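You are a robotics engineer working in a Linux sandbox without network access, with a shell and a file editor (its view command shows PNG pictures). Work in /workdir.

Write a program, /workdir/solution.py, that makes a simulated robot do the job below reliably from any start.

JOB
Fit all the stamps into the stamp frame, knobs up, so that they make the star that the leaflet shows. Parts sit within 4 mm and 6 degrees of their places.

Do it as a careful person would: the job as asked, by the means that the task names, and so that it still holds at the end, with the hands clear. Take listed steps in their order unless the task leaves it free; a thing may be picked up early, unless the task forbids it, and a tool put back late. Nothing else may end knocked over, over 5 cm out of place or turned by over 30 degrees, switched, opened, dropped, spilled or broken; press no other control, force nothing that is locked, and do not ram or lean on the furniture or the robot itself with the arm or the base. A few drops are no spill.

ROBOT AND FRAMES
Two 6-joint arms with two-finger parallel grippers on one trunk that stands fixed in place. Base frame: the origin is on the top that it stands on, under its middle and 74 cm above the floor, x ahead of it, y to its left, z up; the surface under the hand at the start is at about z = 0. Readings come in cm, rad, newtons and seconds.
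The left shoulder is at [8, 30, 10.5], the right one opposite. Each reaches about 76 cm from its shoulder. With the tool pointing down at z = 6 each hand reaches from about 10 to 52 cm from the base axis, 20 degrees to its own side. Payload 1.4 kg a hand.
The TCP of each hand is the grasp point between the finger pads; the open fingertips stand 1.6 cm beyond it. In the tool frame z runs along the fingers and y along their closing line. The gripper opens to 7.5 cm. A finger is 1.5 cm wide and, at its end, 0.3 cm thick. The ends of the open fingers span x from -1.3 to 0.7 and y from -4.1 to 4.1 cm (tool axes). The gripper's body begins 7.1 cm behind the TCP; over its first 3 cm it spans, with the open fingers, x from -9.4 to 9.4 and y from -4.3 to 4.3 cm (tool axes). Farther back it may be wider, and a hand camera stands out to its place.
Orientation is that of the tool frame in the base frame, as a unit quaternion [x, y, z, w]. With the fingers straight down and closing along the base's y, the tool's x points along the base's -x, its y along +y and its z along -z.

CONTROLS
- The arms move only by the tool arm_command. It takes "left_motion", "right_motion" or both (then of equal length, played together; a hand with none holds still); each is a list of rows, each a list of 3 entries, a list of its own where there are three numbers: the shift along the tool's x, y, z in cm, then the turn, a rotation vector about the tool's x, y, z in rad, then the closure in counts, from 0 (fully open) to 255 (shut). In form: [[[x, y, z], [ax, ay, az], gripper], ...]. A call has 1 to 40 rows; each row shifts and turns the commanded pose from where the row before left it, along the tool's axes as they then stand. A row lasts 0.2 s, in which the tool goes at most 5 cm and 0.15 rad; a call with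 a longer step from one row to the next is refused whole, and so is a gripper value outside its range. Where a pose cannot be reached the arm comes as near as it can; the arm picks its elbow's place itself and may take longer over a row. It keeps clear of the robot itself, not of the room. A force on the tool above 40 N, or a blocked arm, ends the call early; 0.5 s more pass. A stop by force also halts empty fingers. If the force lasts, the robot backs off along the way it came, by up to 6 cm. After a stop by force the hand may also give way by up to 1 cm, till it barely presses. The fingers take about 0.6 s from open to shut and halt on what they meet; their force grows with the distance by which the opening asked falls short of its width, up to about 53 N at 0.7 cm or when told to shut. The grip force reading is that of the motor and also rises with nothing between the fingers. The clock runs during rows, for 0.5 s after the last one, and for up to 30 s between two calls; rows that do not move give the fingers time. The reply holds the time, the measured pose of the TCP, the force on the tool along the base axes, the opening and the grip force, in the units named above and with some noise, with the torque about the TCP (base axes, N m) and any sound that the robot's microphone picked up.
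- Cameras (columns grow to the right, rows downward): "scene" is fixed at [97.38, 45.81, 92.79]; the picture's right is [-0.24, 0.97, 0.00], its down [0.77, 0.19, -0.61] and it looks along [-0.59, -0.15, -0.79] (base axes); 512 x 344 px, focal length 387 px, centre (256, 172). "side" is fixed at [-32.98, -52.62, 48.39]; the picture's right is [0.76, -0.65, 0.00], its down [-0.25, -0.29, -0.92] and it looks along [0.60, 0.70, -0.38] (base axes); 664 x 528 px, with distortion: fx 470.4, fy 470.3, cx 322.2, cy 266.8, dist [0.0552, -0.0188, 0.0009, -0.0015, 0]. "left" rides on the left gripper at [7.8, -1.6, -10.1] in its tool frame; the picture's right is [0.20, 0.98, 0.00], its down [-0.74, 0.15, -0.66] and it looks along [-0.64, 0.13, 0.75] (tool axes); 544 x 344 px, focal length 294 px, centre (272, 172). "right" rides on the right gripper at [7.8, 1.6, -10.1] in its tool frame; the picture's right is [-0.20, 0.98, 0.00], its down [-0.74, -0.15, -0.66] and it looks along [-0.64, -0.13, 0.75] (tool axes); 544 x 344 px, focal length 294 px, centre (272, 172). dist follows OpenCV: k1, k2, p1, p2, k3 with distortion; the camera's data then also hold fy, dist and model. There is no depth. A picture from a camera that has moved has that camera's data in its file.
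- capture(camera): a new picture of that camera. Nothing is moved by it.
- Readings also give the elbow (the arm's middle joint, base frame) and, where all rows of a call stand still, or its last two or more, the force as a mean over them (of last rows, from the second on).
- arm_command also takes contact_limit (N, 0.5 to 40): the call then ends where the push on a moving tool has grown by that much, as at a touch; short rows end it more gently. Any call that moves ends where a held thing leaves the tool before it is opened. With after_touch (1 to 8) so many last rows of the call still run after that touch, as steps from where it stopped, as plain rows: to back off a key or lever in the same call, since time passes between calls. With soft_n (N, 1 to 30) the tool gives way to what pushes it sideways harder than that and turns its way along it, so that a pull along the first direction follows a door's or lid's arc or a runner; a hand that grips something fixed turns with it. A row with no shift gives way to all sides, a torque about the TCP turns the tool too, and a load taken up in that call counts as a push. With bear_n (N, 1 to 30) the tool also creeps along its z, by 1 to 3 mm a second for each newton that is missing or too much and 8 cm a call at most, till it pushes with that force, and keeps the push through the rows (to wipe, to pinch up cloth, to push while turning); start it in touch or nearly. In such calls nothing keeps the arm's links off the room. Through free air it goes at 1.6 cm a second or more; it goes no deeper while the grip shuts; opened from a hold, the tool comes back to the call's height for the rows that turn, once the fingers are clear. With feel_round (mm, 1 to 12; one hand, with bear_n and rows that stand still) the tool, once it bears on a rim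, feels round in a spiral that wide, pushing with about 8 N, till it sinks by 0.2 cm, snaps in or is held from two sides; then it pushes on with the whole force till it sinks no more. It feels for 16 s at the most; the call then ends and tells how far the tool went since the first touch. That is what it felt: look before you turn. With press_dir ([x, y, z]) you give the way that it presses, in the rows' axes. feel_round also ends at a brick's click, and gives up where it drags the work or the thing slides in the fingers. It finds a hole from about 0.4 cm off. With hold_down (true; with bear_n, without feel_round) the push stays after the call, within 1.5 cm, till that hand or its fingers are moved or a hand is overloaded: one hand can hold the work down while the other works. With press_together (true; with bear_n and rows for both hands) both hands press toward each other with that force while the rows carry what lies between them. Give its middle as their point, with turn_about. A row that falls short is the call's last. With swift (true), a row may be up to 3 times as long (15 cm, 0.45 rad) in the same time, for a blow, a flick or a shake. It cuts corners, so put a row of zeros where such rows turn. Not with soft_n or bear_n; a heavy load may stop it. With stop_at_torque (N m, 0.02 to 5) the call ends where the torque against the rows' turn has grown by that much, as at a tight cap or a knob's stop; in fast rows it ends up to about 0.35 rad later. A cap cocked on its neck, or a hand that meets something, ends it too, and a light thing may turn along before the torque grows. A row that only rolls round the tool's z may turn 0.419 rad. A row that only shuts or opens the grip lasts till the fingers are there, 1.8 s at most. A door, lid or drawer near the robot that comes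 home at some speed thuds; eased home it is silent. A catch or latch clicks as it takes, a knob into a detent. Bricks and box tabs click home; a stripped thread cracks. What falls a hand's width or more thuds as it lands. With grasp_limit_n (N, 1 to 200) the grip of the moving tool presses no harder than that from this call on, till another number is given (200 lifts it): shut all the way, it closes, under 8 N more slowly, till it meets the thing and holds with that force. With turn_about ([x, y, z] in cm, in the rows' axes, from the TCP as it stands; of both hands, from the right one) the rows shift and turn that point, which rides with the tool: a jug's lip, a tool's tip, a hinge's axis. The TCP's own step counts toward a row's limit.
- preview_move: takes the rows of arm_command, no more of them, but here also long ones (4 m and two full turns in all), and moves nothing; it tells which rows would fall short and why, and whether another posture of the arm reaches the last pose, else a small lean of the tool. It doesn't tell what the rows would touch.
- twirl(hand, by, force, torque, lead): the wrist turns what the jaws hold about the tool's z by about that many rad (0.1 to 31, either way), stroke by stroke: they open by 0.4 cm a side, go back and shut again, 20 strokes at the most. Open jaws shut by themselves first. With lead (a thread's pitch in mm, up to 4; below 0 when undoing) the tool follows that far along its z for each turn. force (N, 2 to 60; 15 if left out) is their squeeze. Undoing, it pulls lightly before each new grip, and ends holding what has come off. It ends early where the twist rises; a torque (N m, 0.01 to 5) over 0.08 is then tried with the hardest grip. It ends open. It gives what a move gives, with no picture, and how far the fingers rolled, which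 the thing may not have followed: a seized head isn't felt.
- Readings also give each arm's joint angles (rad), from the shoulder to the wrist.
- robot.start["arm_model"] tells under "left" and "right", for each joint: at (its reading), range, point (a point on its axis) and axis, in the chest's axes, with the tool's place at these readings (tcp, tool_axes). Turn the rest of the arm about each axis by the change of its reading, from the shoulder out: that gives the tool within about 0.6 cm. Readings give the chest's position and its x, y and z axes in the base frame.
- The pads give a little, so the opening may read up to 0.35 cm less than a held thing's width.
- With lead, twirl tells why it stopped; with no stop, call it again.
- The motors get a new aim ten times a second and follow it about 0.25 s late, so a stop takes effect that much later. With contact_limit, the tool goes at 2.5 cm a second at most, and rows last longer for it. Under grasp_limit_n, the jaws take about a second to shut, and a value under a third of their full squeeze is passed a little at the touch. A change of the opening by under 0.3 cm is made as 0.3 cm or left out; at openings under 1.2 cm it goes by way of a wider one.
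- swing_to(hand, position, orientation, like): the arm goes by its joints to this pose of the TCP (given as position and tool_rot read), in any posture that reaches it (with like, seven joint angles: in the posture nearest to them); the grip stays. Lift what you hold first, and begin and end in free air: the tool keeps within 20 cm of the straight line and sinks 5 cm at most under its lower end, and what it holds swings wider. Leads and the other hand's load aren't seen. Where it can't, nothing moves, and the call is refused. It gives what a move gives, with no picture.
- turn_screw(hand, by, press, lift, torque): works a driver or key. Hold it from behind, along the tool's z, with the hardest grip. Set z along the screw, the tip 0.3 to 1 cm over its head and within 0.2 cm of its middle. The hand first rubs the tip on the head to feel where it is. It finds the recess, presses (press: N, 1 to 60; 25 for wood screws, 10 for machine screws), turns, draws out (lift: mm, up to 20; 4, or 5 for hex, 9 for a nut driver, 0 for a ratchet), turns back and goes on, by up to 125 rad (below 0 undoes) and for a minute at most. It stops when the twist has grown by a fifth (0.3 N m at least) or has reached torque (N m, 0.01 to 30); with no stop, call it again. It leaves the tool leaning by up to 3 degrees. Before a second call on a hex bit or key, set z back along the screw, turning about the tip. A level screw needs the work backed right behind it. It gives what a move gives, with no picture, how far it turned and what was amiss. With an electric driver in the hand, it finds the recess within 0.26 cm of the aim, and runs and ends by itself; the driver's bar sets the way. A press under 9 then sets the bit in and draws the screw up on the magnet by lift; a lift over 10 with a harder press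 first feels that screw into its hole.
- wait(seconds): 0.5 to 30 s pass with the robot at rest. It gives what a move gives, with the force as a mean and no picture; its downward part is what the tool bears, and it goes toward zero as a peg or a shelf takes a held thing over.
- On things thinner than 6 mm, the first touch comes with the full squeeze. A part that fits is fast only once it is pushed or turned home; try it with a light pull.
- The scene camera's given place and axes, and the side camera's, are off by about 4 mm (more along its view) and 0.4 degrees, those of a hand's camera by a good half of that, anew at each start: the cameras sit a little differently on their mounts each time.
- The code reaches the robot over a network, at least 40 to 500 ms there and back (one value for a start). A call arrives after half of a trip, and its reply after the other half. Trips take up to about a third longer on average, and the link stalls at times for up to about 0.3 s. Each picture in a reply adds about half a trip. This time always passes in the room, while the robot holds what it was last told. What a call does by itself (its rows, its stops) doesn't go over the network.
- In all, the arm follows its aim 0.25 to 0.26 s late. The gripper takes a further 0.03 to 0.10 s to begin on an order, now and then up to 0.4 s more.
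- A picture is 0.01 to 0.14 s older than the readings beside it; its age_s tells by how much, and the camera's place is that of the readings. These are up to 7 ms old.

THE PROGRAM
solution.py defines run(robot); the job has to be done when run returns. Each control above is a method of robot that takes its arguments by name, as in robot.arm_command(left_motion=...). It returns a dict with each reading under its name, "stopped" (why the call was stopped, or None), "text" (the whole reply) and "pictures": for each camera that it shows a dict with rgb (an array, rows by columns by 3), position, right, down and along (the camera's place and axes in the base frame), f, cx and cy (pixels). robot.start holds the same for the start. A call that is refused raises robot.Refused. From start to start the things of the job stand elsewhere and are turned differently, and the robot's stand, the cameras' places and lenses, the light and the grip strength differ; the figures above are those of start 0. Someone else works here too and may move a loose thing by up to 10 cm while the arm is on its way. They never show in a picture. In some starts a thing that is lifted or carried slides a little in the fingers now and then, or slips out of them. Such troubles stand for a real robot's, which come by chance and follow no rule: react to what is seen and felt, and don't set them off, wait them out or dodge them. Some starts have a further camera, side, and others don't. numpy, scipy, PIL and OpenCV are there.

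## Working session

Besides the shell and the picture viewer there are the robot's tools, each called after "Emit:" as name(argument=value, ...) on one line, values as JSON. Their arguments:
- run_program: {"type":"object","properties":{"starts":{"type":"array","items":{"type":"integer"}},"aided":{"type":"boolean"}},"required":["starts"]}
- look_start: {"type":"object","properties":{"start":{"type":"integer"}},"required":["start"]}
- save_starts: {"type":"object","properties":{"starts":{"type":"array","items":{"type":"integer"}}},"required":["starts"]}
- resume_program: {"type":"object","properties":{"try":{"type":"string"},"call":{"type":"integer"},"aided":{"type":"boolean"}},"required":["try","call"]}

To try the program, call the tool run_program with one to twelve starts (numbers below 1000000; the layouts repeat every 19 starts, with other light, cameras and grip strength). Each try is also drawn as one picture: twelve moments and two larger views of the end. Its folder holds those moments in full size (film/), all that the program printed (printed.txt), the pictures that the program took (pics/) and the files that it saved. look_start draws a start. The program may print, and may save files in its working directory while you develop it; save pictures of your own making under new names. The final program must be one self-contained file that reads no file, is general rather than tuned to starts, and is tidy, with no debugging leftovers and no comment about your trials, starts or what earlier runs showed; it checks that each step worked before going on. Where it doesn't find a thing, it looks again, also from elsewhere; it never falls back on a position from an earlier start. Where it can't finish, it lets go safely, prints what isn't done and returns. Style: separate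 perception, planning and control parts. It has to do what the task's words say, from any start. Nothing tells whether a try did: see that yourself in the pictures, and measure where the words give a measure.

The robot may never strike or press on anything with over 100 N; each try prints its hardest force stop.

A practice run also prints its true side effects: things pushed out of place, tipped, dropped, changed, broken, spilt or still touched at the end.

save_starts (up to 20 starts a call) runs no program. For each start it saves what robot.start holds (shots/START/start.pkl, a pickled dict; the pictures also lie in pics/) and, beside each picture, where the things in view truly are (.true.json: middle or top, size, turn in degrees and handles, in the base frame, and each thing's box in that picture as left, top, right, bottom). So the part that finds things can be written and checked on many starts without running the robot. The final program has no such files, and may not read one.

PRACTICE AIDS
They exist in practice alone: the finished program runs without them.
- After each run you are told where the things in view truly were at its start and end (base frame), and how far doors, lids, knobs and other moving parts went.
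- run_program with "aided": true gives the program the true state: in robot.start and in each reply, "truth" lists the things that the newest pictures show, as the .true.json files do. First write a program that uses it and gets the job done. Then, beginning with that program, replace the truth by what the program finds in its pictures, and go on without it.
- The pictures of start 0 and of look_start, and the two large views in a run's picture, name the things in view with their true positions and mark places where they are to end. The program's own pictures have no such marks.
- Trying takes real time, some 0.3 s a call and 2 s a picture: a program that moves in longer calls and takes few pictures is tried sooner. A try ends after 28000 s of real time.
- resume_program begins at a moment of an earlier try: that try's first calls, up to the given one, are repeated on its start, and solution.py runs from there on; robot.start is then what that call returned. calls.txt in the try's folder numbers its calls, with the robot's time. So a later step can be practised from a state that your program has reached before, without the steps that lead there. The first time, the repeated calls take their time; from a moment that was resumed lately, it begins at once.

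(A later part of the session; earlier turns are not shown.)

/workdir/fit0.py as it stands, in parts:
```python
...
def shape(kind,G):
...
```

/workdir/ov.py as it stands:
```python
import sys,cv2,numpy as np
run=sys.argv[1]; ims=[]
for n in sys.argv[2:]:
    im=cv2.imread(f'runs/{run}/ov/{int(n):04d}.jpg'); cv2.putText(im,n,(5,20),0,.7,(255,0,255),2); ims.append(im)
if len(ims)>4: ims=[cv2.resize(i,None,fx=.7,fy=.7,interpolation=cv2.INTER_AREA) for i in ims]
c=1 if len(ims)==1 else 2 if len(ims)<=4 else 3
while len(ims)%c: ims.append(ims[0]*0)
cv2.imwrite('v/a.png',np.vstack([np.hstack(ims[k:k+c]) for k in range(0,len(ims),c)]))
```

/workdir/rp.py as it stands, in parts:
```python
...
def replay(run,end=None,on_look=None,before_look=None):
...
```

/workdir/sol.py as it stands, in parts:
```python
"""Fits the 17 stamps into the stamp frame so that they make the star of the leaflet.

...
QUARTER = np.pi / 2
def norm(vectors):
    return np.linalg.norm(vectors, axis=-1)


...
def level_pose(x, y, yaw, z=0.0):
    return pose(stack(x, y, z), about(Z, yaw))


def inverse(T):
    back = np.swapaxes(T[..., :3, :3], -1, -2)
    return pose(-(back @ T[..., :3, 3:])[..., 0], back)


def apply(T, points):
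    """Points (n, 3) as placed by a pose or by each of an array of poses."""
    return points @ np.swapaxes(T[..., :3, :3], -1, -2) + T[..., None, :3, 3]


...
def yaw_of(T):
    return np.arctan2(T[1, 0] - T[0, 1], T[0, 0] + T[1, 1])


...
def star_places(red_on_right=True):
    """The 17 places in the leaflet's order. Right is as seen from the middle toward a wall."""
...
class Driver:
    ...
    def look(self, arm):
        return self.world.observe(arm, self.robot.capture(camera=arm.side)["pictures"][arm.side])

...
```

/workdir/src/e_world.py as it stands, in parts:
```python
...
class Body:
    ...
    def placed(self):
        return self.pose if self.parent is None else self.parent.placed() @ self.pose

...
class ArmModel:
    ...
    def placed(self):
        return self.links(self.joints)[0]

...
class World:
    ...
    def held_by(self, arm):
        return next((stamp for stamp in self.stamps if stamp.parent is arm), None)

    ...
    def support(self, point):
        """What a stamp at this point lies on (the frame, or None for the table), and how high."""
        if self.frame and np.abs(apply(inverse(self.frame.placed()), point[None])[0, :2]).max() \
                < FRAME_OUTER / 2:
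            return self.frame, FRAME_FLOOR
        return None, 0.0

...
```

View /workdir/v/a.png

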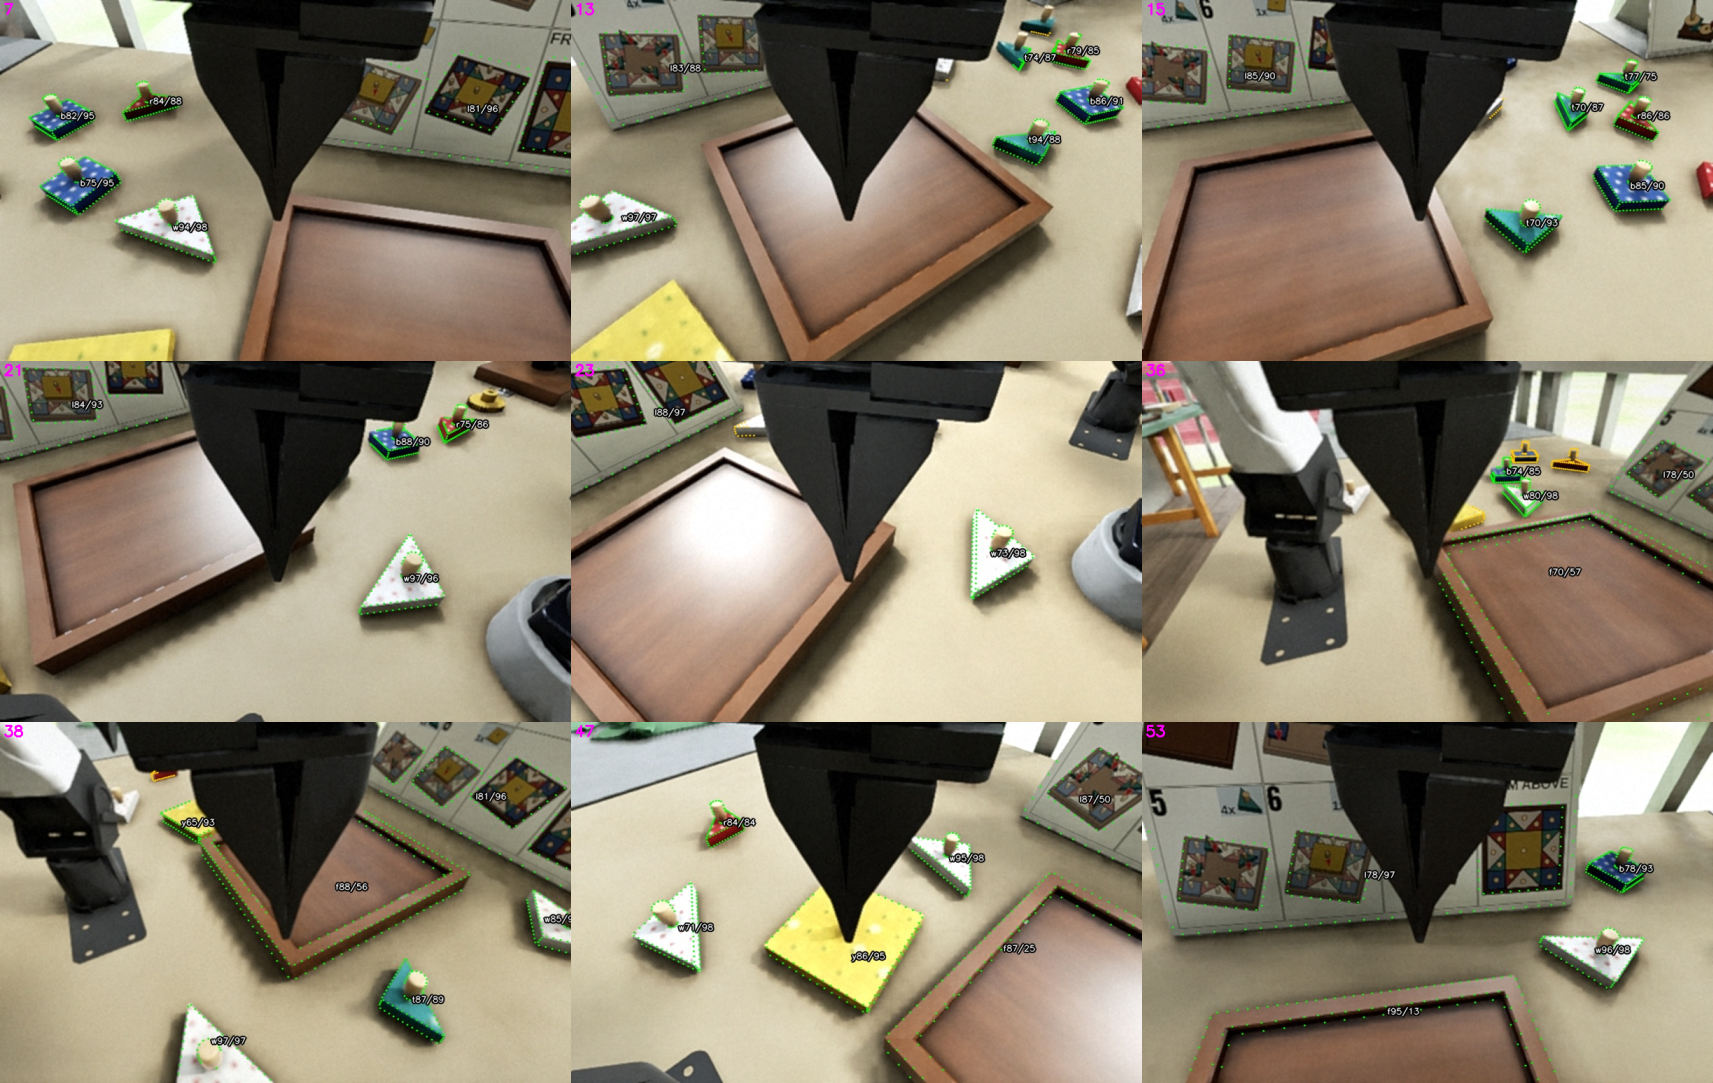

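```bash
cd /workdir && export OMP_NUM_THREADS=1 && cat > pl.py <<'E'
# offsets (tangential, outward, z, yaw) of held / just released stamps from their targets, and truth
import sys; from rp import *
for a in sys.argv[2:]:
    if '=' in a: exec(a,sol.__dict__)
CEN={'white':(0,.827,2),'red':(0,-1.157,2),'teal':(0,-1.157,2),'blue':(0,0,2),'yellow':(0,0,2)}
last={}
def on(i,w,look,r):
    tr=r.get('truth',[])
    if not w.frame: return
    F=[t for t in tr if t['name']=='stamp frame']
    if F: on.F=F[0]
    Pf=w.frame.placed(); h=w.held_by(look.arm)
    s=h if h and h.placed()[2,3]<4.3 and w.support(h.placed()[:3,3])[0] else last.pop(0,None)
    if s is None: return
    if s is h: last[0]=s
    L=inverse(Pf)@s.placed(); pl=min((p for p in star_places(w.red_on_right>=0) if p.colour==s.shape.name),key=lambda p:norm(p.nominal[:2,3]-L[:2,3]))
    yaw=np.degrees(np.angle(np.exp(1j*s.shape.turns*yaw_of(inverse(pl.target)@L)))/s.shape.turns)
    out=f'{i} {s.shape.name[:2]}{"H" if s is h else " "} {pl.nominal[:2,3].round(0)} est {L[:3,3]-pl.target[:3,3]} {yaw:5.1f} fr{look.fits[w.frame].matched*100 if w.frame in look.fits else 0:3.0f}'
    if hasattr(on,'F'):
        F=on.F; k=np.round((yaw_of(Pf)-np.radians(F['yaw']))/QUARTER); Tf=level_pose(*F['centre'][:2],np.radians(F['yaw'])+k*QUARTER)
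        c=apply(Tf@L,np.array([CEN[s.shape.name]]))[0]
        t=min((t for t in tr if 'stamp' in t['name'] and t['name']!='stamp frame'),key=lambda t:norm(t['centre']-c),default=None)
        if t and norm(t['centre']-c)<1.5: out+=f"  true {(t['centre']-apply(Tf@pl.target,np.array([CEN[s.shape.name]]))[0])@Tf[:3,:3]} {t['yaw']} {t['tilt']}"
    print(out+('' if s is h else '\n'),flush=True)
run,end=sys.argv[1].split(':'); w=replay(run,int(end),on)
E
(timeout 570 python pl.py 009_start3:610 > e1.txt 2>&1 &) ; timeout 570 python pl.py 009_start1:443 > e2.txt 2>&1; sleep 20; cat e1.txt
```

```text
98 blH [-8. -8.] est [0.28 0.28 1.91]  -0.1 fr 93  true [0.27 0.33 2.  ] 91.0 1
100 blH [-8. -8.] est [0.26 0.32 0.43]  -0.1 fr 94  true [0.27 0.33 0.5 ] 91.0 1
103 blH [-8. -8.] est [-0.01  0.02  0.36]  -0.1 fr 83  true [-0.03  0.03  0.4 ] 91.0 1
105 blH [-8. -8.] est [-0.    0.02  0.12]  -0.0 fr 94  true [-0.03  0.03  0.2 ] 91.0 0
108 bl  [-8. -8.] est [-0.03  0.01 -0.  ]   0.2 fr 95  true [-0.04 -0.07  0.  ] 91.0 0

122 blH [ 8. -8.] est [-0.22  0.43  1.92]   0.1 fr 89  true [-0.23  0.47  1.9 ] -179.0 0
124 blH [ 8. -8.] est [-0.19  0.46  0.51]   0.3 fr 92  true [-0.23  0.47  0.5 ] -179.0 0
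128 blH [ 8. -8.] est [-0.01  0.01  0.24]   0.0 fr 90  true [-0.03  0.07  0.2 ] -179.0 0
130 blH [ 8. -8.] est [ 0.02 -0.01  0.01]   0.0 fr 91  true [-0.03  0.07  0.  ] -179.0 0
133 bl  [ 8. -8.] est [-0.01  0.02 -0.  ]   0.5 fr 93  true [-0.03  0.07  0.  ] -179.0 0

151 blH [8. 8.] est [-0.37 -0.32  1.88]  -0.1 fr 78  true [-0.47 -0.33  1.9 ] 91.0 1
153 blH [8. 8.] est [-0.52 -0.32  0.45]  -0.1 fr 83  true [-0.57 -0.32  0.5 ] 91.0 1
157 blH [8. 8.] est [-0.02 -0.17  0.28]  -0.1 fr 88  true [-0.07 -0.23  0.4 ] 91.0 0
159 blH [8. 8.] est [-0.02 -0.09  0.31]  -0.2 fr 77  true [-0.07 -0.13  0.4 ] 91.0 0
161 blH [8. 8.] est [ 0.03 -0.09  0.06]  -0.2 fr 85  true [-0.07 -0.13  0.2 ] 91.0 0
164 bl  [8. 8.] est [ 0.01 -0.08  0.  ]  -0.2 fr 81  true [-0.07 -0.03  0.  ] 91.0 0

199 blH [-8.  8.] est [ 0.25 -0.33  1.98]   0.0 fr 79  true [ 0.23 -0.37  2.  ] -179.0 0
201 blH [-8.  8.] est [ 0.24 -0.29  0.39]   0.0 fr 81  true [ 0.23 -0.37  0.4 ] -179.0 0
203 blH [-8.  8.] est [-0.02  0.01  0.32]   0.2 fr 84  true [-0.07 -0.06  0.3 ] -179.0 0
205 blH [-8.  8.] est [-0.01  0.02 -0.  ]   0.3 fr 84  true [-0.07 -0.06  0.  ] -179.0 0
208 bl  [-8.  8.] est [-0.02  0.01  0.  ]   0.1 fr 85  true [-0.07 -0.06  0.  ] -179.0 0

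222 whH [-0. -8.] est [-0.13  0.17  1.9 ]  -0.0 fr100  true [-0.13  0.22  1.9 ] 1.0 1
224 whH [-0. -8.] est [-0.03  0.3   1.93]   0.0 fr100  true [-0.03  0.32  1.9 ] 1.0 1
226 whH [-0. -8.] est [-0.08  0.3   0.51]  -0.0 fr100  true [-0.03  0.32  0.5 ] 1.0 0
231 whH [-0. -8.] est [0.06 0.13 0.35]   0.3 fr 91  true [0.07 0.12 0.3 ] 1.0 1
233 whH [-0. -8.] est [0.04 0.1  0.34]   0.1 fr100  true [0.07 0.12 0.4 ] 1.0 1
235 whH [-0. -8.] est [0.11 0.04 0.19]   0.1 fr 82  true [0.07 0.02 0.2 ] 1.0 0
238 wh  [-0. -8.] est [0.11 0.06 0.  ]   0.2 fr 91  true [0.07 0.02 0.  ] 1.0 0

252 whH [0. 8.] est [-0.03 -0.26  1.91]   0.1 fr 98  true [-0.07 -0.32  1.9 ] -179.0 0
254 whH [0. 8.] est [ 0.02 -0.28  0.4 ]   0.1 fr 99  true [-0.07 -0.32  0.4 ] -179.0 0
258 whH [0. 8.] est [-0.02 -0.12  0.33]  -0.3 fr 99  true [-0.07 -0.12  0.3 ] -179.0 0
261 whH [0. 8.] est [ 0.02 -0.09  0.37]  -0.1 fr 98  true [ 0.03 -0.12  0.4 ] -179.0 0
263 whH [0. 8.] est [ 0.1  -0.13  0.16]  -0.1 fr 99  true [ 0.03 -0.12  0.2 ] -179.0 0
266 wh  [0. 8.] est [ 0.16 -0.03  0.  ]  -0.5 fr 73  true [ 0.03 -0.12  0.  ] -179.0 0

282 whH [ 8. -0.] est [-0.18  0.15  1.93]  -0.4 fr 85  true [-0.12  0.17  1.9 ] 91.0 0
286 whH [ 8. -0.] est [-0.19 -0.05  1.99]  -0.6 fr  0  true [-0.12 -0.03  2.  ] 91.0 0
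288 whH [ 8. -0.] est [-0.17 -0.06  0.44]  -0.6 fr  0  true [-0.12 -0.03  0.4 ] 91.0 0
292 whH [ 8. -0.] est [-0.06 -0.08  0.33]  -0.1 fr  0  true [-0.02 -0.13  0.3 ] 91.0 0
294 whH [ 8. -0.] est [-0.06 -0.08  0.33]  -0.1 fr  0  true [-0.02 -0.13  0.3 ] 91.0 0
296 whH [ 8. -0.] est [-0.08 -0.18  0.06]   0.1 fr  0  true [-0.12 -0.13  0.  ] 91.0 1
299 wh  [ 8. -0.] est [-0.06 -0.13  0.  ]   0.1 fr 96  true [-0.12 -0.13  0.  ] 91.0 0

317 whH [-8.  0.] est [ 0.15 -0.07  1.99]   0.4 fr 71  true [ 0.12 -0.07  2.  ] -89.0 1
319 whH [-8.  0.] est [ 0.11 -0.01  1.87]   0.2 fr 70  true [0.12 0.03 1.9 ] -89.0 1
321 whH [-8.  0.] est [0.26 0.03 1.92]   0.3 fr 72  true [0.22 0.03 1.9 ] -89.0 1
323 whH [-8.  0.] est [0.42 0.01 0.52]   0.5 fr 81  true [0.42 0.03 0.5 ] -89.0 1
325 whH [-8.  0.] est [0.08 0.06 0.42]   0.3 fr 71  true [0.02 0.13 0.4 ] -89.0 1
327 whH [-8.  0.] est [0.05 0.06 0.3 ]   0.1 fr 78  true [0.02 0.13 0.3 ] -89.0 1
329 whH [-8.  0.] est [ 0.13 -0.05  0.23]   0.1 fr 77  true [ 0.12 -0.07  0.2 ] -89.0 1
332 wh  [-8.  0.] est [ 0.11 -0.05  0.  ]  -0.6 fr 84  true [ 0.12 -0.07  0.  ] -90.0 0

346 reH [ 7. -3.] est [-0.87  0.32  1.85]   0.1 fr100  true [-0.98  0.31  2.  ] 1.0 0
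348 reH [ 7. -3.] est [-1.02  0.37  0.58]  -0.2 fr100  true [-1.08  0.41  0.7 ] 1.0 0
352 reH [ 7. -3.] est [-0.02 -0.12  0.36]  -0.2 fr100  true [-0.09 -0.11  0.4 ] 1.0 0
356 reH [ 7. -3.] est [-0.1  -0.11  0.35]  -0.0 fr100  true [-0.19 -0.1   0.4 ] 1.0 0
358 reH [ 7. -3.] est [-0.06 -0.13  0.07]   0.1 fr 96  true [-0.09 -0.11  0.1 ] 1.0 0
361 re  [ 7. -3.] est [-0.11 -0.   -0.  ]  -0.1 fr 96  true [-0.19 -0.    0.  ] 2.0 0

395 reH [-3. -7.] est [0.24 0.61 1.94]  -0.1 fr100  true [0.2  0.58 2.  ] -89.0 0
397 reH [-3. -7.] est [0.38 0.49 0.54]  -0.1 fr100  true [0.4  0.48 0.6 ] -89.0 0
400 reH [-3. -7.] est [0.03 0.01 0.33]  -0.5 fr 95  true [-0.01 -0.01  0.3 ] -89.0 0
402 reH [-3. -7.] est [ 0.04 -0.02  0.02]  -0.4 fr100  true [-0.01 -0.01  0.  ] -89.0 0
405 re  [-3. -7.] est [ 0.05 -0.02  0.  ]  -0.3 fr100  true [-0.01 -0.01  0.  ] -89.0 0

436 reH [-7.  3.] est [ 0.69 -0.24  1.74]  -0.1 fr 91  true [ 0.68 -0.2   1.8 ] -179.0 0
438 reH [-7.  3.] est [ 0.68 -0.3   0.47]   0.2 fr100  true [ 0.68 -0.3   0.5 ] -178.0 0
441 reH [-7.  3.] est [ 0.01 -0.04  0.23]  -0.4 fr100  true [-0.02 -0.09  0.2 ] -179.0 0
443 reH [-7.  3.] est [ 0.01 -0.06  0.05]  -0.2 fr100  true [-0.02 -0.09  0.1 ] -179.0 0
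446 re  [-7.  3.] est [ 0.03 -0.01 -0.  ]  -0.4 fr 97  true [-0.02 -0.09  0.  ] -179.0 0

460 reH [3. 7.] est [-0.32 -1.11  1.95]  -0.1 fr 73  true [-0.31 -1.08  2.  ] 91.0 0
462 reH [3. 7.] est [-0.31 -1.11  0.34]   0.1 fr 86  true [-0.31 -1.08  0.3 ] 91.0 0
465 reH [3. 7.] est [ 0.03 -0.1   0.35]  -0.1 fr 93  true [ 0.01 -0.09  0.4 ] 91.0 0
467 reH [3. 7.] est [ 0.   -0.09  0.1 ]   0.0 fr 89  true [ 0.01 -0.09  0.1 ] 92.0 0
470 re  [3. 7.] est [ 0.01 -0.03 -0.  ]  -0.0 fr 73  true [ 0.01 -0.09  0.  ] 92.0 0

485 teH [-7. -3.] est [0.7  0.36 1.91]  -0.0 fr 73  true [0.7  0.35 2.  ] 91.0 0
487 teH [-7. -3.] est [0.65 0.38 0.43]  -0.1 fr 65  true [0.6  0.35 0.5 ] 91.0 0
489 teH [-7. -3.] est [ 0.06 -0.1   0.49]  -0.2 fr 67  true [-0.01 -0.14  0.6 ] 91.0 1
491 teH [-7. -3.] est [ 0.05 -0.08  0.42]   0.1 fr 67  true [-0.01 -0.14  0.5 ] 91.0 0
493 teH [-7. -3.] est [ 0.02 -0.07 -0.05]   0.0 fr 73  true [-0.01 -0.04  0.  ] 91.0 0
496 te  [-7. -3.] est [-0.02 -0.02 -0.  ]   0.1 fr 75  true [-0.01 -0.04  0.  ] 91.0 0

510 teH [-3.  7.] est [ 0.29 -0.54  2.01]   0.5 fr 74  true [ 0.35 -0.6   2.  ] 2.0 0
512 teH [-3.  7.] est [ 0.26 -0.57  0.51]   0.6 fr 75  true [ 0.35 -0.6   0.5 ] 2.0 0
514 teH [-3.  7.] est [ 0.03 -0.12  0.44]   0.2 fr 76  true [ 0.16 -0.2   0.4 ] 2.0 0
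516 teH [-3.  7.] est [ 0.01 -0.02  0.27]   0.5 fr 74  true [ 0.06 -0.1   0.3 ] 2.0 0
518 teH [-3.  7.] est [0.   0.01 0.03]   0.6 fr 78  true [ 0.06 -0.1   0.  ] 2.0 0
521 te  [-3.  7.] est [0.11 0.   0.  ]   0.4 fr 77  true [ 0.06 -0.1   0.  ] 2.0 0

535 teH [7. 3.] est [-0.69 -0.32  1.93]   0.1 fr  0
537 teH [7. 3.] est [-0.55 -0.33  0.63]   0.2 fr 76
541 teH [7. 3.] est [-0.08 -0.11  0.3 ]   0.0 fr 94
546 teH [7. 3.] est [-0.07 -0.    0.31]   0.3 fr100
548 teH [7. 3.] est [-0.07  0.01  0.16]   0.4 fr100
551 te  [7. 3.] est [-0.07 -0.01  0.  ]   0.2 fr 75

578 teH [ 3. -7.] est [-0.55  0.99  2.17]   0.1 fr 86  true [-0.55  1.    2.2 ] -179.0 0
580 teH [ 3. -7.] est [-0.46  0.95  1.9 ]   0.0 fr 85  true [-0.55  0.9   1.8 ] -179.0 1
582 teH [ 3. -7.] est [-0.58  0.78  0.05]  -0.2 fr  0  true [-0.55  0.8   0.1 ] -179.0 1
584 teH [ 3. -7.] est [-0.64  0.69  0.1 ]  -1.9 fr  0  true [-0.65  0.71  0.1 ] 180.0 1
```

```bash
cd /workdir && python ov.py 009_start3 282 286 294 299 && sed -n '/^\[551 /,/^\[663 /p' runs/009_start3/trace.txt | cut -c1-220
```

```text
[551 754s 849]   look l [31.1  29.65 11.19] bl85 re88 wh86 wh96 re88 te96 bl74 wh92 re86 te93 le73 fr75 te71 bl79 |   
[551 754s 849] PLACED teal off [-0.07 -0.01] 0.2 of 15
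[551 754s 865] PICK right teal#114(46.5,-25.6,-0.01,76/0.1) tilt 10 cost 1.63 -> [28.    1.45]
[554 776s 878]   look r [ 43.51 -26.25  11.26] te71 |   
[556 778s 879]   look r [ 46.27 -25.66   7.01] te82 |   
[559 782s 881]   grip 0 1.24
[561 784s 883]   look r [ 46.27 -25.78  10.41] teH84 |  teal#114(46.5,-25.7,6.94,75/0.4) [-0.21  0.03  0.47]
[561 784s 892] RELAY right teal#114(46.5,-25.7,6.94,75/0.4) tilt 10 cost 1.48 -> [28.    1.45]
[562 796s 900] SETBACK stopped in row 11 (right hand): the held thing left the tool; the commanded pose is now the measured one
[564 796s 902]   look r [26.3  -0.59 11.12] fr99 wh80 re80 bl82 te83 wh90 re85 te77 re75 wh74 bl84 bl77 ye85 le99 te88 |   
[564 796s 917] PICK right teal#114(28.8,2.2,0.00,93/0.0) tilt 35 cost 3.13 -> [ 3.39 -6.77]
[566 816s 926]   look r [35.56 -3.77 11.25] fr88 te89 wh82 bl81 bl70 re86 wh85 re73 wh55 bl67 |   
[568 818s 928]   look r [29.56  1.9   6.8 ] fr92 bl89 te96 re67 te58 bl70 te65 re69 bl70 re72 wh77 bl71 re75 |   
[570 821s 930]   grip 0 1.27
[572 823s 932]   look r [29.25  1.88 10.66] fr82 teH86 re83 wh85 re79 te64 bl72 te72 re74 wh63 bl77 ye63 wh70 bl74 re75 |  teal#114(28.8,2.2,7.11,92/0.3) [-0.17  0.03  0.73]
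[572 823s 932] PUT right teal#114(28.8,2.2,7.11,92/0.3) tilt 35 cost 0.55 -> [ 3.39 -6.77]
[574 828s 938]   look r [24.37 13.7  11.49] fr91 teH84 bl87 te89 wh74 re91 te89 wh93 bl81 le77 re69 re71 re79 |  teal#114(24.0,13.7,7.92,-42/14.4) [-0.15  0.03  0.71]
[578 832s 942]   look r [32.91 14.21  7.33] fr86 re90 le77 re56 teH70 wh68 wh74 bl79 |  teal#114(33.4,14.3,3.78,-43/0.0) [-0.15  0.03  0.7 ]
[580 834s 945]   look r [33.   14.17  7.05] fr85 re80 le81 re55 teH78 wh71 wh78 bl77 re57 |  teal#114(33.5,14.2,3.51,-43/0.1) [-0.15  0.04  0.7 ]
[580 834s 945]   steer 0.157 tol 0.176
[582 836s 947]   look r [32.93 14.04  5.2 ] re83 le80 re63 wh60 wh70 bl73 |  teal#114(33.4,14.1,1.65,-43/0.5) [-0.15  0.03  0.7 ]
[584 838s 949]   look r [32.91 13.91  5.26] re85 le78 re58 teH55 wh58 wh67 bl65 |  teal#114(33.4,14.0,1.71,-45/0.4) [-0.15  0.04  0.7 ]
[589 842s 954]   look r [33.54 13.29  5.29] fr92 le80 re65 wh76 wh77 re79 bl63 |  teal#114(34.0,13.3,1.74,-43/0.4) [-0.15  0.04  0.7 ]
[591 843s 957]   look r [33.54 13.24  5.52] fr93 re85 le76 re67 teH63 wh80 wh82 |  teal#114(34.0,13.3,1.98,-44/0.5) [-0.15  0.04  0.7 ]
[596 847s 962]   look r [33.66 13.23  5.54] fr100 re86 le79 re57 teH68 wh74 wh78 |  teal#114(34.2,13.3,2.00,-43/0.1) [-0.15  0.04  0.7 ]
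[596 847s 962]   steer 0.124 tol 0.08
[598 849s 964]   look r [33.63 13.24  5.32] fr85 re85 le79 re59 teH73 wh68 wh76 bl66 |  teal#114(34.1,13.3,1.78,-43/0.1) [-0.14  0.05  0.69]
[599 851s 966]   grip 2.6 2.55
[601 853s 968]   look r [25.6  12.63 10.87] fr93 te87 re81 bl86 bl92 te93 te91 wh90 bl75 le79 wh82 re66 wh79 re77 |   
[601 853s 968] PLACED teal off [0.11 0.05] 0.3 of 16
[601 853s 970] PICK left white#126(38.7,20.2,1.70,93/1.4) tilt 20 cost 0.5 -> [ 8.47 -0.  ]
[604 864s 978]   look l [32.96 22.02 11.38] fr97 wh92 bl92 bl82 te93 wh91 wh86 le77 te63 re61 re77 |   
[606 866s 979]   look l [38.65 20.36  8.59] wh92 bl85 te90 bl99 fr75 re70 te69 le76 |   
[609 869s 982]   grip 0 1.24
[611 871s 984]   look l [38.45 20.47 10.76] fr82 whH97 re83 te90 bl89 bl95 te94 le79 |  white#126(38.7,20.4,7.17,92/1.0) [-0.03 -0.06  0.59]
[611 871s 984] PUT left white#126(38.7,20.4,7.17,92/1.0) tilt 20 cost 0.07 -> [ 8.47 -0.  ]
[613 872s 986]   look l [33.89 22.34 11.09] fr97 whH96 bl96 bl84 te84 wh100 wh90 le79 re61 re79 |  white#126(33.6,22.4,7.50,90/7.5) [-0.02 -0.06  0.58]
[619 878s 992]   look l [38.73 20.49  7.36] whH83 bl86 bl91 le84 fr77 re60 te70 te77 |  white#126(38.9,20.4,3.72,91/0.5) [ 0.03 -0.07  0.62]
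[624 881s 996]   look l [38.69 20.46  7.22] whH86 bl82 bl91 le82 fr81 re68 te72 te78 |  white#126(38.8,20.3,3.55,91/0.3) [ 0.06 -0.07  0.64]
[626 883s 998]   look l [38.65 20.48  7.19] whH89 bl82 bl92 re93 le82 fr78 re66 te70 te78 |  white#126(38.8,20.3,3.50,91/0.3) [ 0.07 -0.07  0.65]
[626 883s 998]   steer 0.053 tol 0.06
[628 885s 1000]   look l [38.76 20.39  6.41] bl85 bl88 le81 whH79 re75 te74 te77 re77 |  white#126(38.9,20.3,2.71,91/0.6) [ 0.09 -0.08  0.66]
[628 885s 1000] SETBACK the stamp has caught on an edge
[630 886s 1003]   look l [38.86 20.38 10.73] fr84 whH88 re81 bl94 te92 bl95 le80 |  white#126(39.0,20.2,7.02,91/0.4) [ 0.08 -0.08  0.67]
[630 886s 1003] PUT left white#126(39.0,20.2,7.02,91/0.4) tilt 19 cost 0.77 -> [ 8.47 -0.  ]
[632 888s 1006]   look l [34.13 22.05 11.26] fr100 whH95 bl89 bl85 re81 te93 wh100 wh88 le81 re60 |  white#126(33.8,22.1,7.55,91/7.1) [ 0.08 -0.08  0.68]
[636 892s 1010]   look l [38.6  20.62  7.28] fr82 whH90 bl88 bl90 re88 re64 te73 te78 le78 |  white#126(38.7,20.5,3.54,91/0.1) [ 0.08 -0.07  0.7 ]
[641 896s 1014]   look l [38.59 20.45  7.33] fr83 whH91 bl86 bl90 re87 le80 re70 te71 te74 |  white#126(38.7,20.3,3.59,91/0.2) [ 0.08 -0.07  0.71]
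[643 897s 1015]   look l [38.59 20.47  7.29] whH90 bl88 bl88 re93 fr83 re73 te74 te71 le78 |  white#126(38.7,20.3,3.54,91/0.2) [ 0.08 -0.07  0.72]
[646 899s 1018]   look l [38.67 20.46  7.36] whH92 bl83 bl88 re89 fr76 re64 te73 te77 le78 |  white#126(38.8,20.3,3.60,92/0.2) [ 0.07 -0.07  0.72]
[646 899s 1018]   steer 0.064 tol 0.06
[648 901s 1021]   look l [38.52 20.46  6.02] whH90 bl84 bl90 re61 te69 te74 re71 le77 |  white#126(38.6,20.3,2.26,92/0.2) [ 0.08 -0.08  0.73]
[653 905s 1027]   look l [38.56 20.53  5.61] whH88 bl86 bl89 re81 re71 te72 te77 le79 |  white#126(38.7,20.4,1.84,92/0.5) [ 0.08 -0.08  0.73]
[658 908s 1033]   look l [38.58 20.57  5.62] whH84 bl88 bl91 le81 re73 te72 te76 re77 |  white#126(38.7,20.4,1.85,92/0.4) [ 0.09 -0.08  0.73]
[658 908s 1033]   steer 0.192 tol 0.08
[660 910s 1036]   look l [38.51 20.48  5.58] whH88 bl83 bl89 re66 te69 te78 re74 le78 |  white#126(38.6,20.3,1.81,92/0.3) [ 0.09 -0.08  0.73]
[661 912s 1037]   grip 2.6 2.55
[663 914s 1039]   look l [34.58 21.81 11.25] fr84 wh86 bl90 te91 wh90 le76 te62 re61 bl75 re70 |   
```

View /workdir/v/a.png

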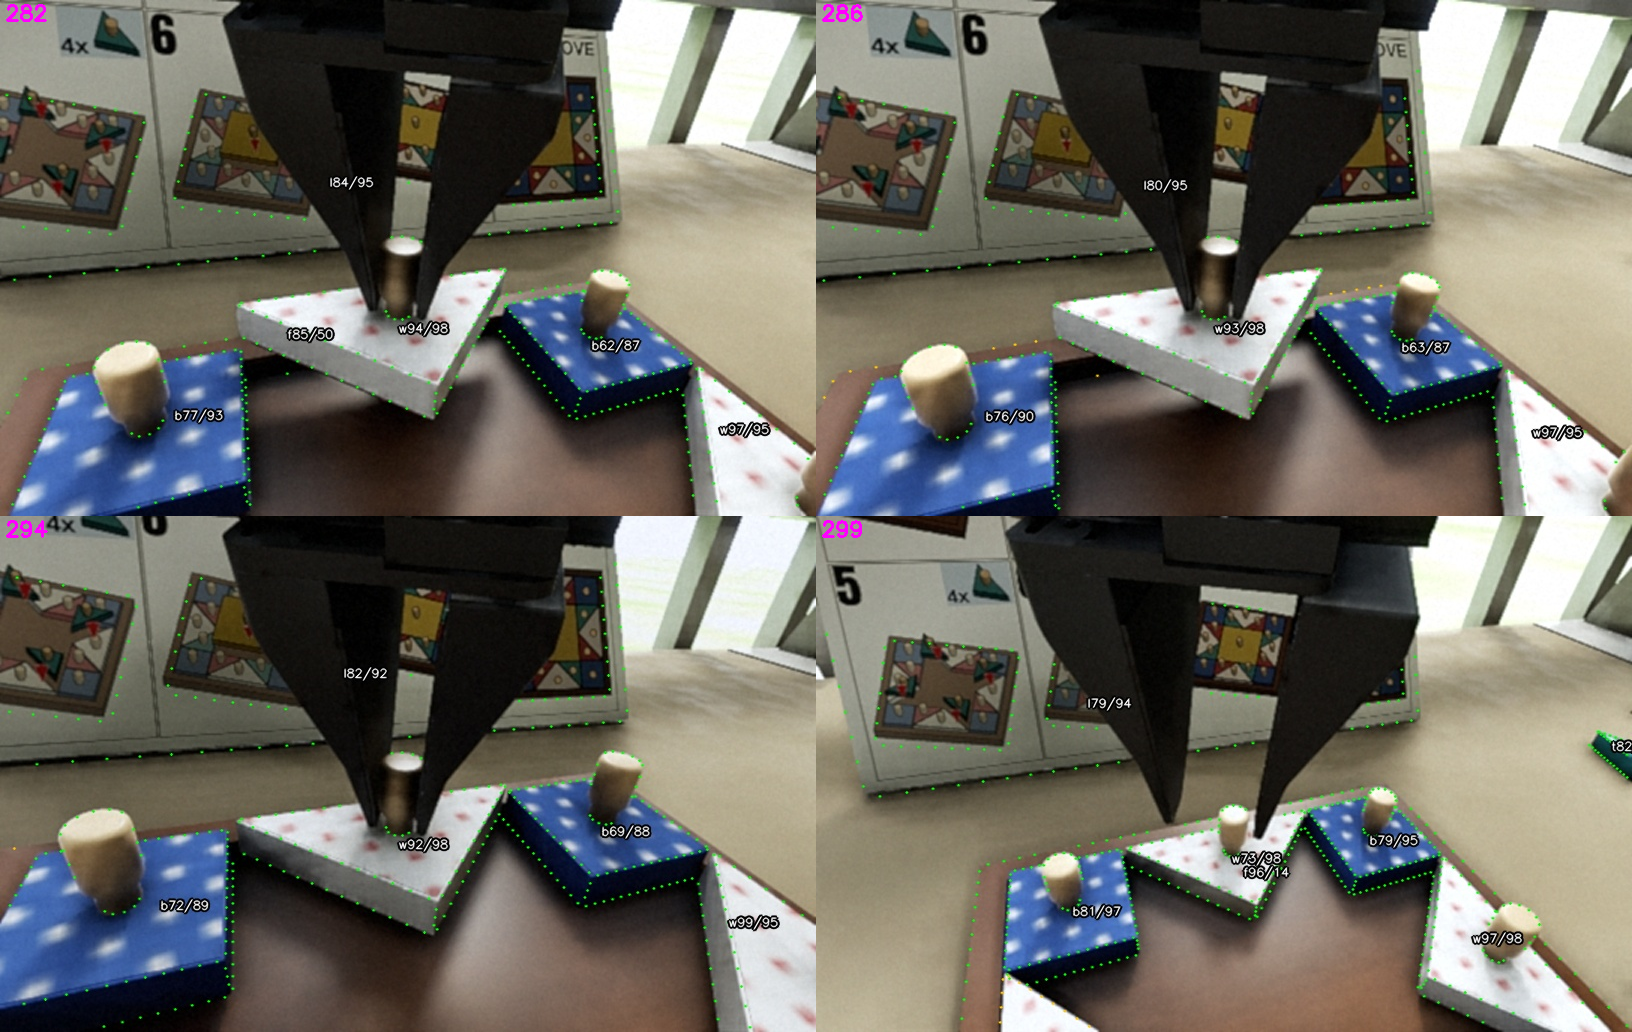

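```bash
cd /workdir && python ov.py 009_start3 578 582 591 598 && cp v/a.png v/b.png && sed -n '/^\[87 /,/^\[119 /p' runs/009_start1/trace.txt | cut -c1-220; python ov.py 009_start1 96 98 106 110
```

```text
[87 128s 104]   look l [22.55 22.61 11.39] fr84 bl82 re90 wh76 re85 wh84 te83 le82 |   
[87 128s 105] PLACED blue off [0.02 0.01] 0.1 of 2
[87 128s 105] PICK left blue#126(9.1,-5.2,0.00,56/0.0) tilt 20 cost 2.99 -> [14.    2.86]
[87 128s 105] SETBACK no way is free
[87 128s 106] PICK left blue#150(39.7,84.0,-0.01,40/0.1) tilt 48 cost 4.75 -> [14.   54.86]
[89 134s 109]   look l [33.06 74.4  11.29] bl77 |   
[91 138s 111]   look l [38.8  83.25  7.07] bl78 |   
[94 143s 113]   grip 0 1.24
[96 145s 116]   look l [38.36 82.19 10.  ] blH66 |  blue#150(38.7,82.7,6.34,41/0.8) [0.04 0.02 0.85]
[96 145s 116] RELAY left blue#150(38.7,82.7,6.34,41/0.8) tilt 48 cost 1.34 -> [14.   54.86]
[98 149s 120]   look l [13.83 53.27 11.13] te81 wh87 blH77 |  blue#150(14.0,53.8,7.46,60/0.3) [0.06 0.   0.87]
[101 153s 124]   look l [13.75 54.37  3.72] te86 wh73 blH62 |  blue#150(13.9,55.0,0.06,60/0.2) [0.05 0.   0.87]
[103 155s 125]   look l [13.8  54.28  3.74] te89 ye95 wh67 blH61 |  blue#150(14.0,54.9,0.07,60/0.3) [0.05 0.   0.87]
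[103 155s 125]   steer 0.07 tol 0.15
[104 157s 127]   grip 2.6 2.56
[106 159s 128]   look l [13.44 52.67 11.04] te85 wh82 re75 |   
[108 161s 130]   look l [13.47 52.59 11.28] te81 wh85 re76 |   
[110 163s 131]   look l [13.39 52.51 11.74] te85 wh87 re74 |   
[110 163s 131] SETBACK the blue one isn't where it was expected
[110 163s 131] PICK left blue#150(14.0,54.9,0.00,60/0.0) tilt 10 cost 0.45 -> [ 7.62 -7.62]
[112 167s 133]   look l [11.71 53.04 11.03] bl93 te90 ye96 wh92 wh91 |   
[114 169s 135]   look l [13.55 54.9   6.89] te90 bl86 ye97 wh84 re83 wh88 re83 |   
[117 174s 138]   grip 0 1.24
[119 176s 140]   look l [13.77 54.45 10.69] blH88 ye99 re80 wh89 re67 |  blue#150(13.9,54.6,7.29,60/0.4) [-0.19  0.02  0.38]
```

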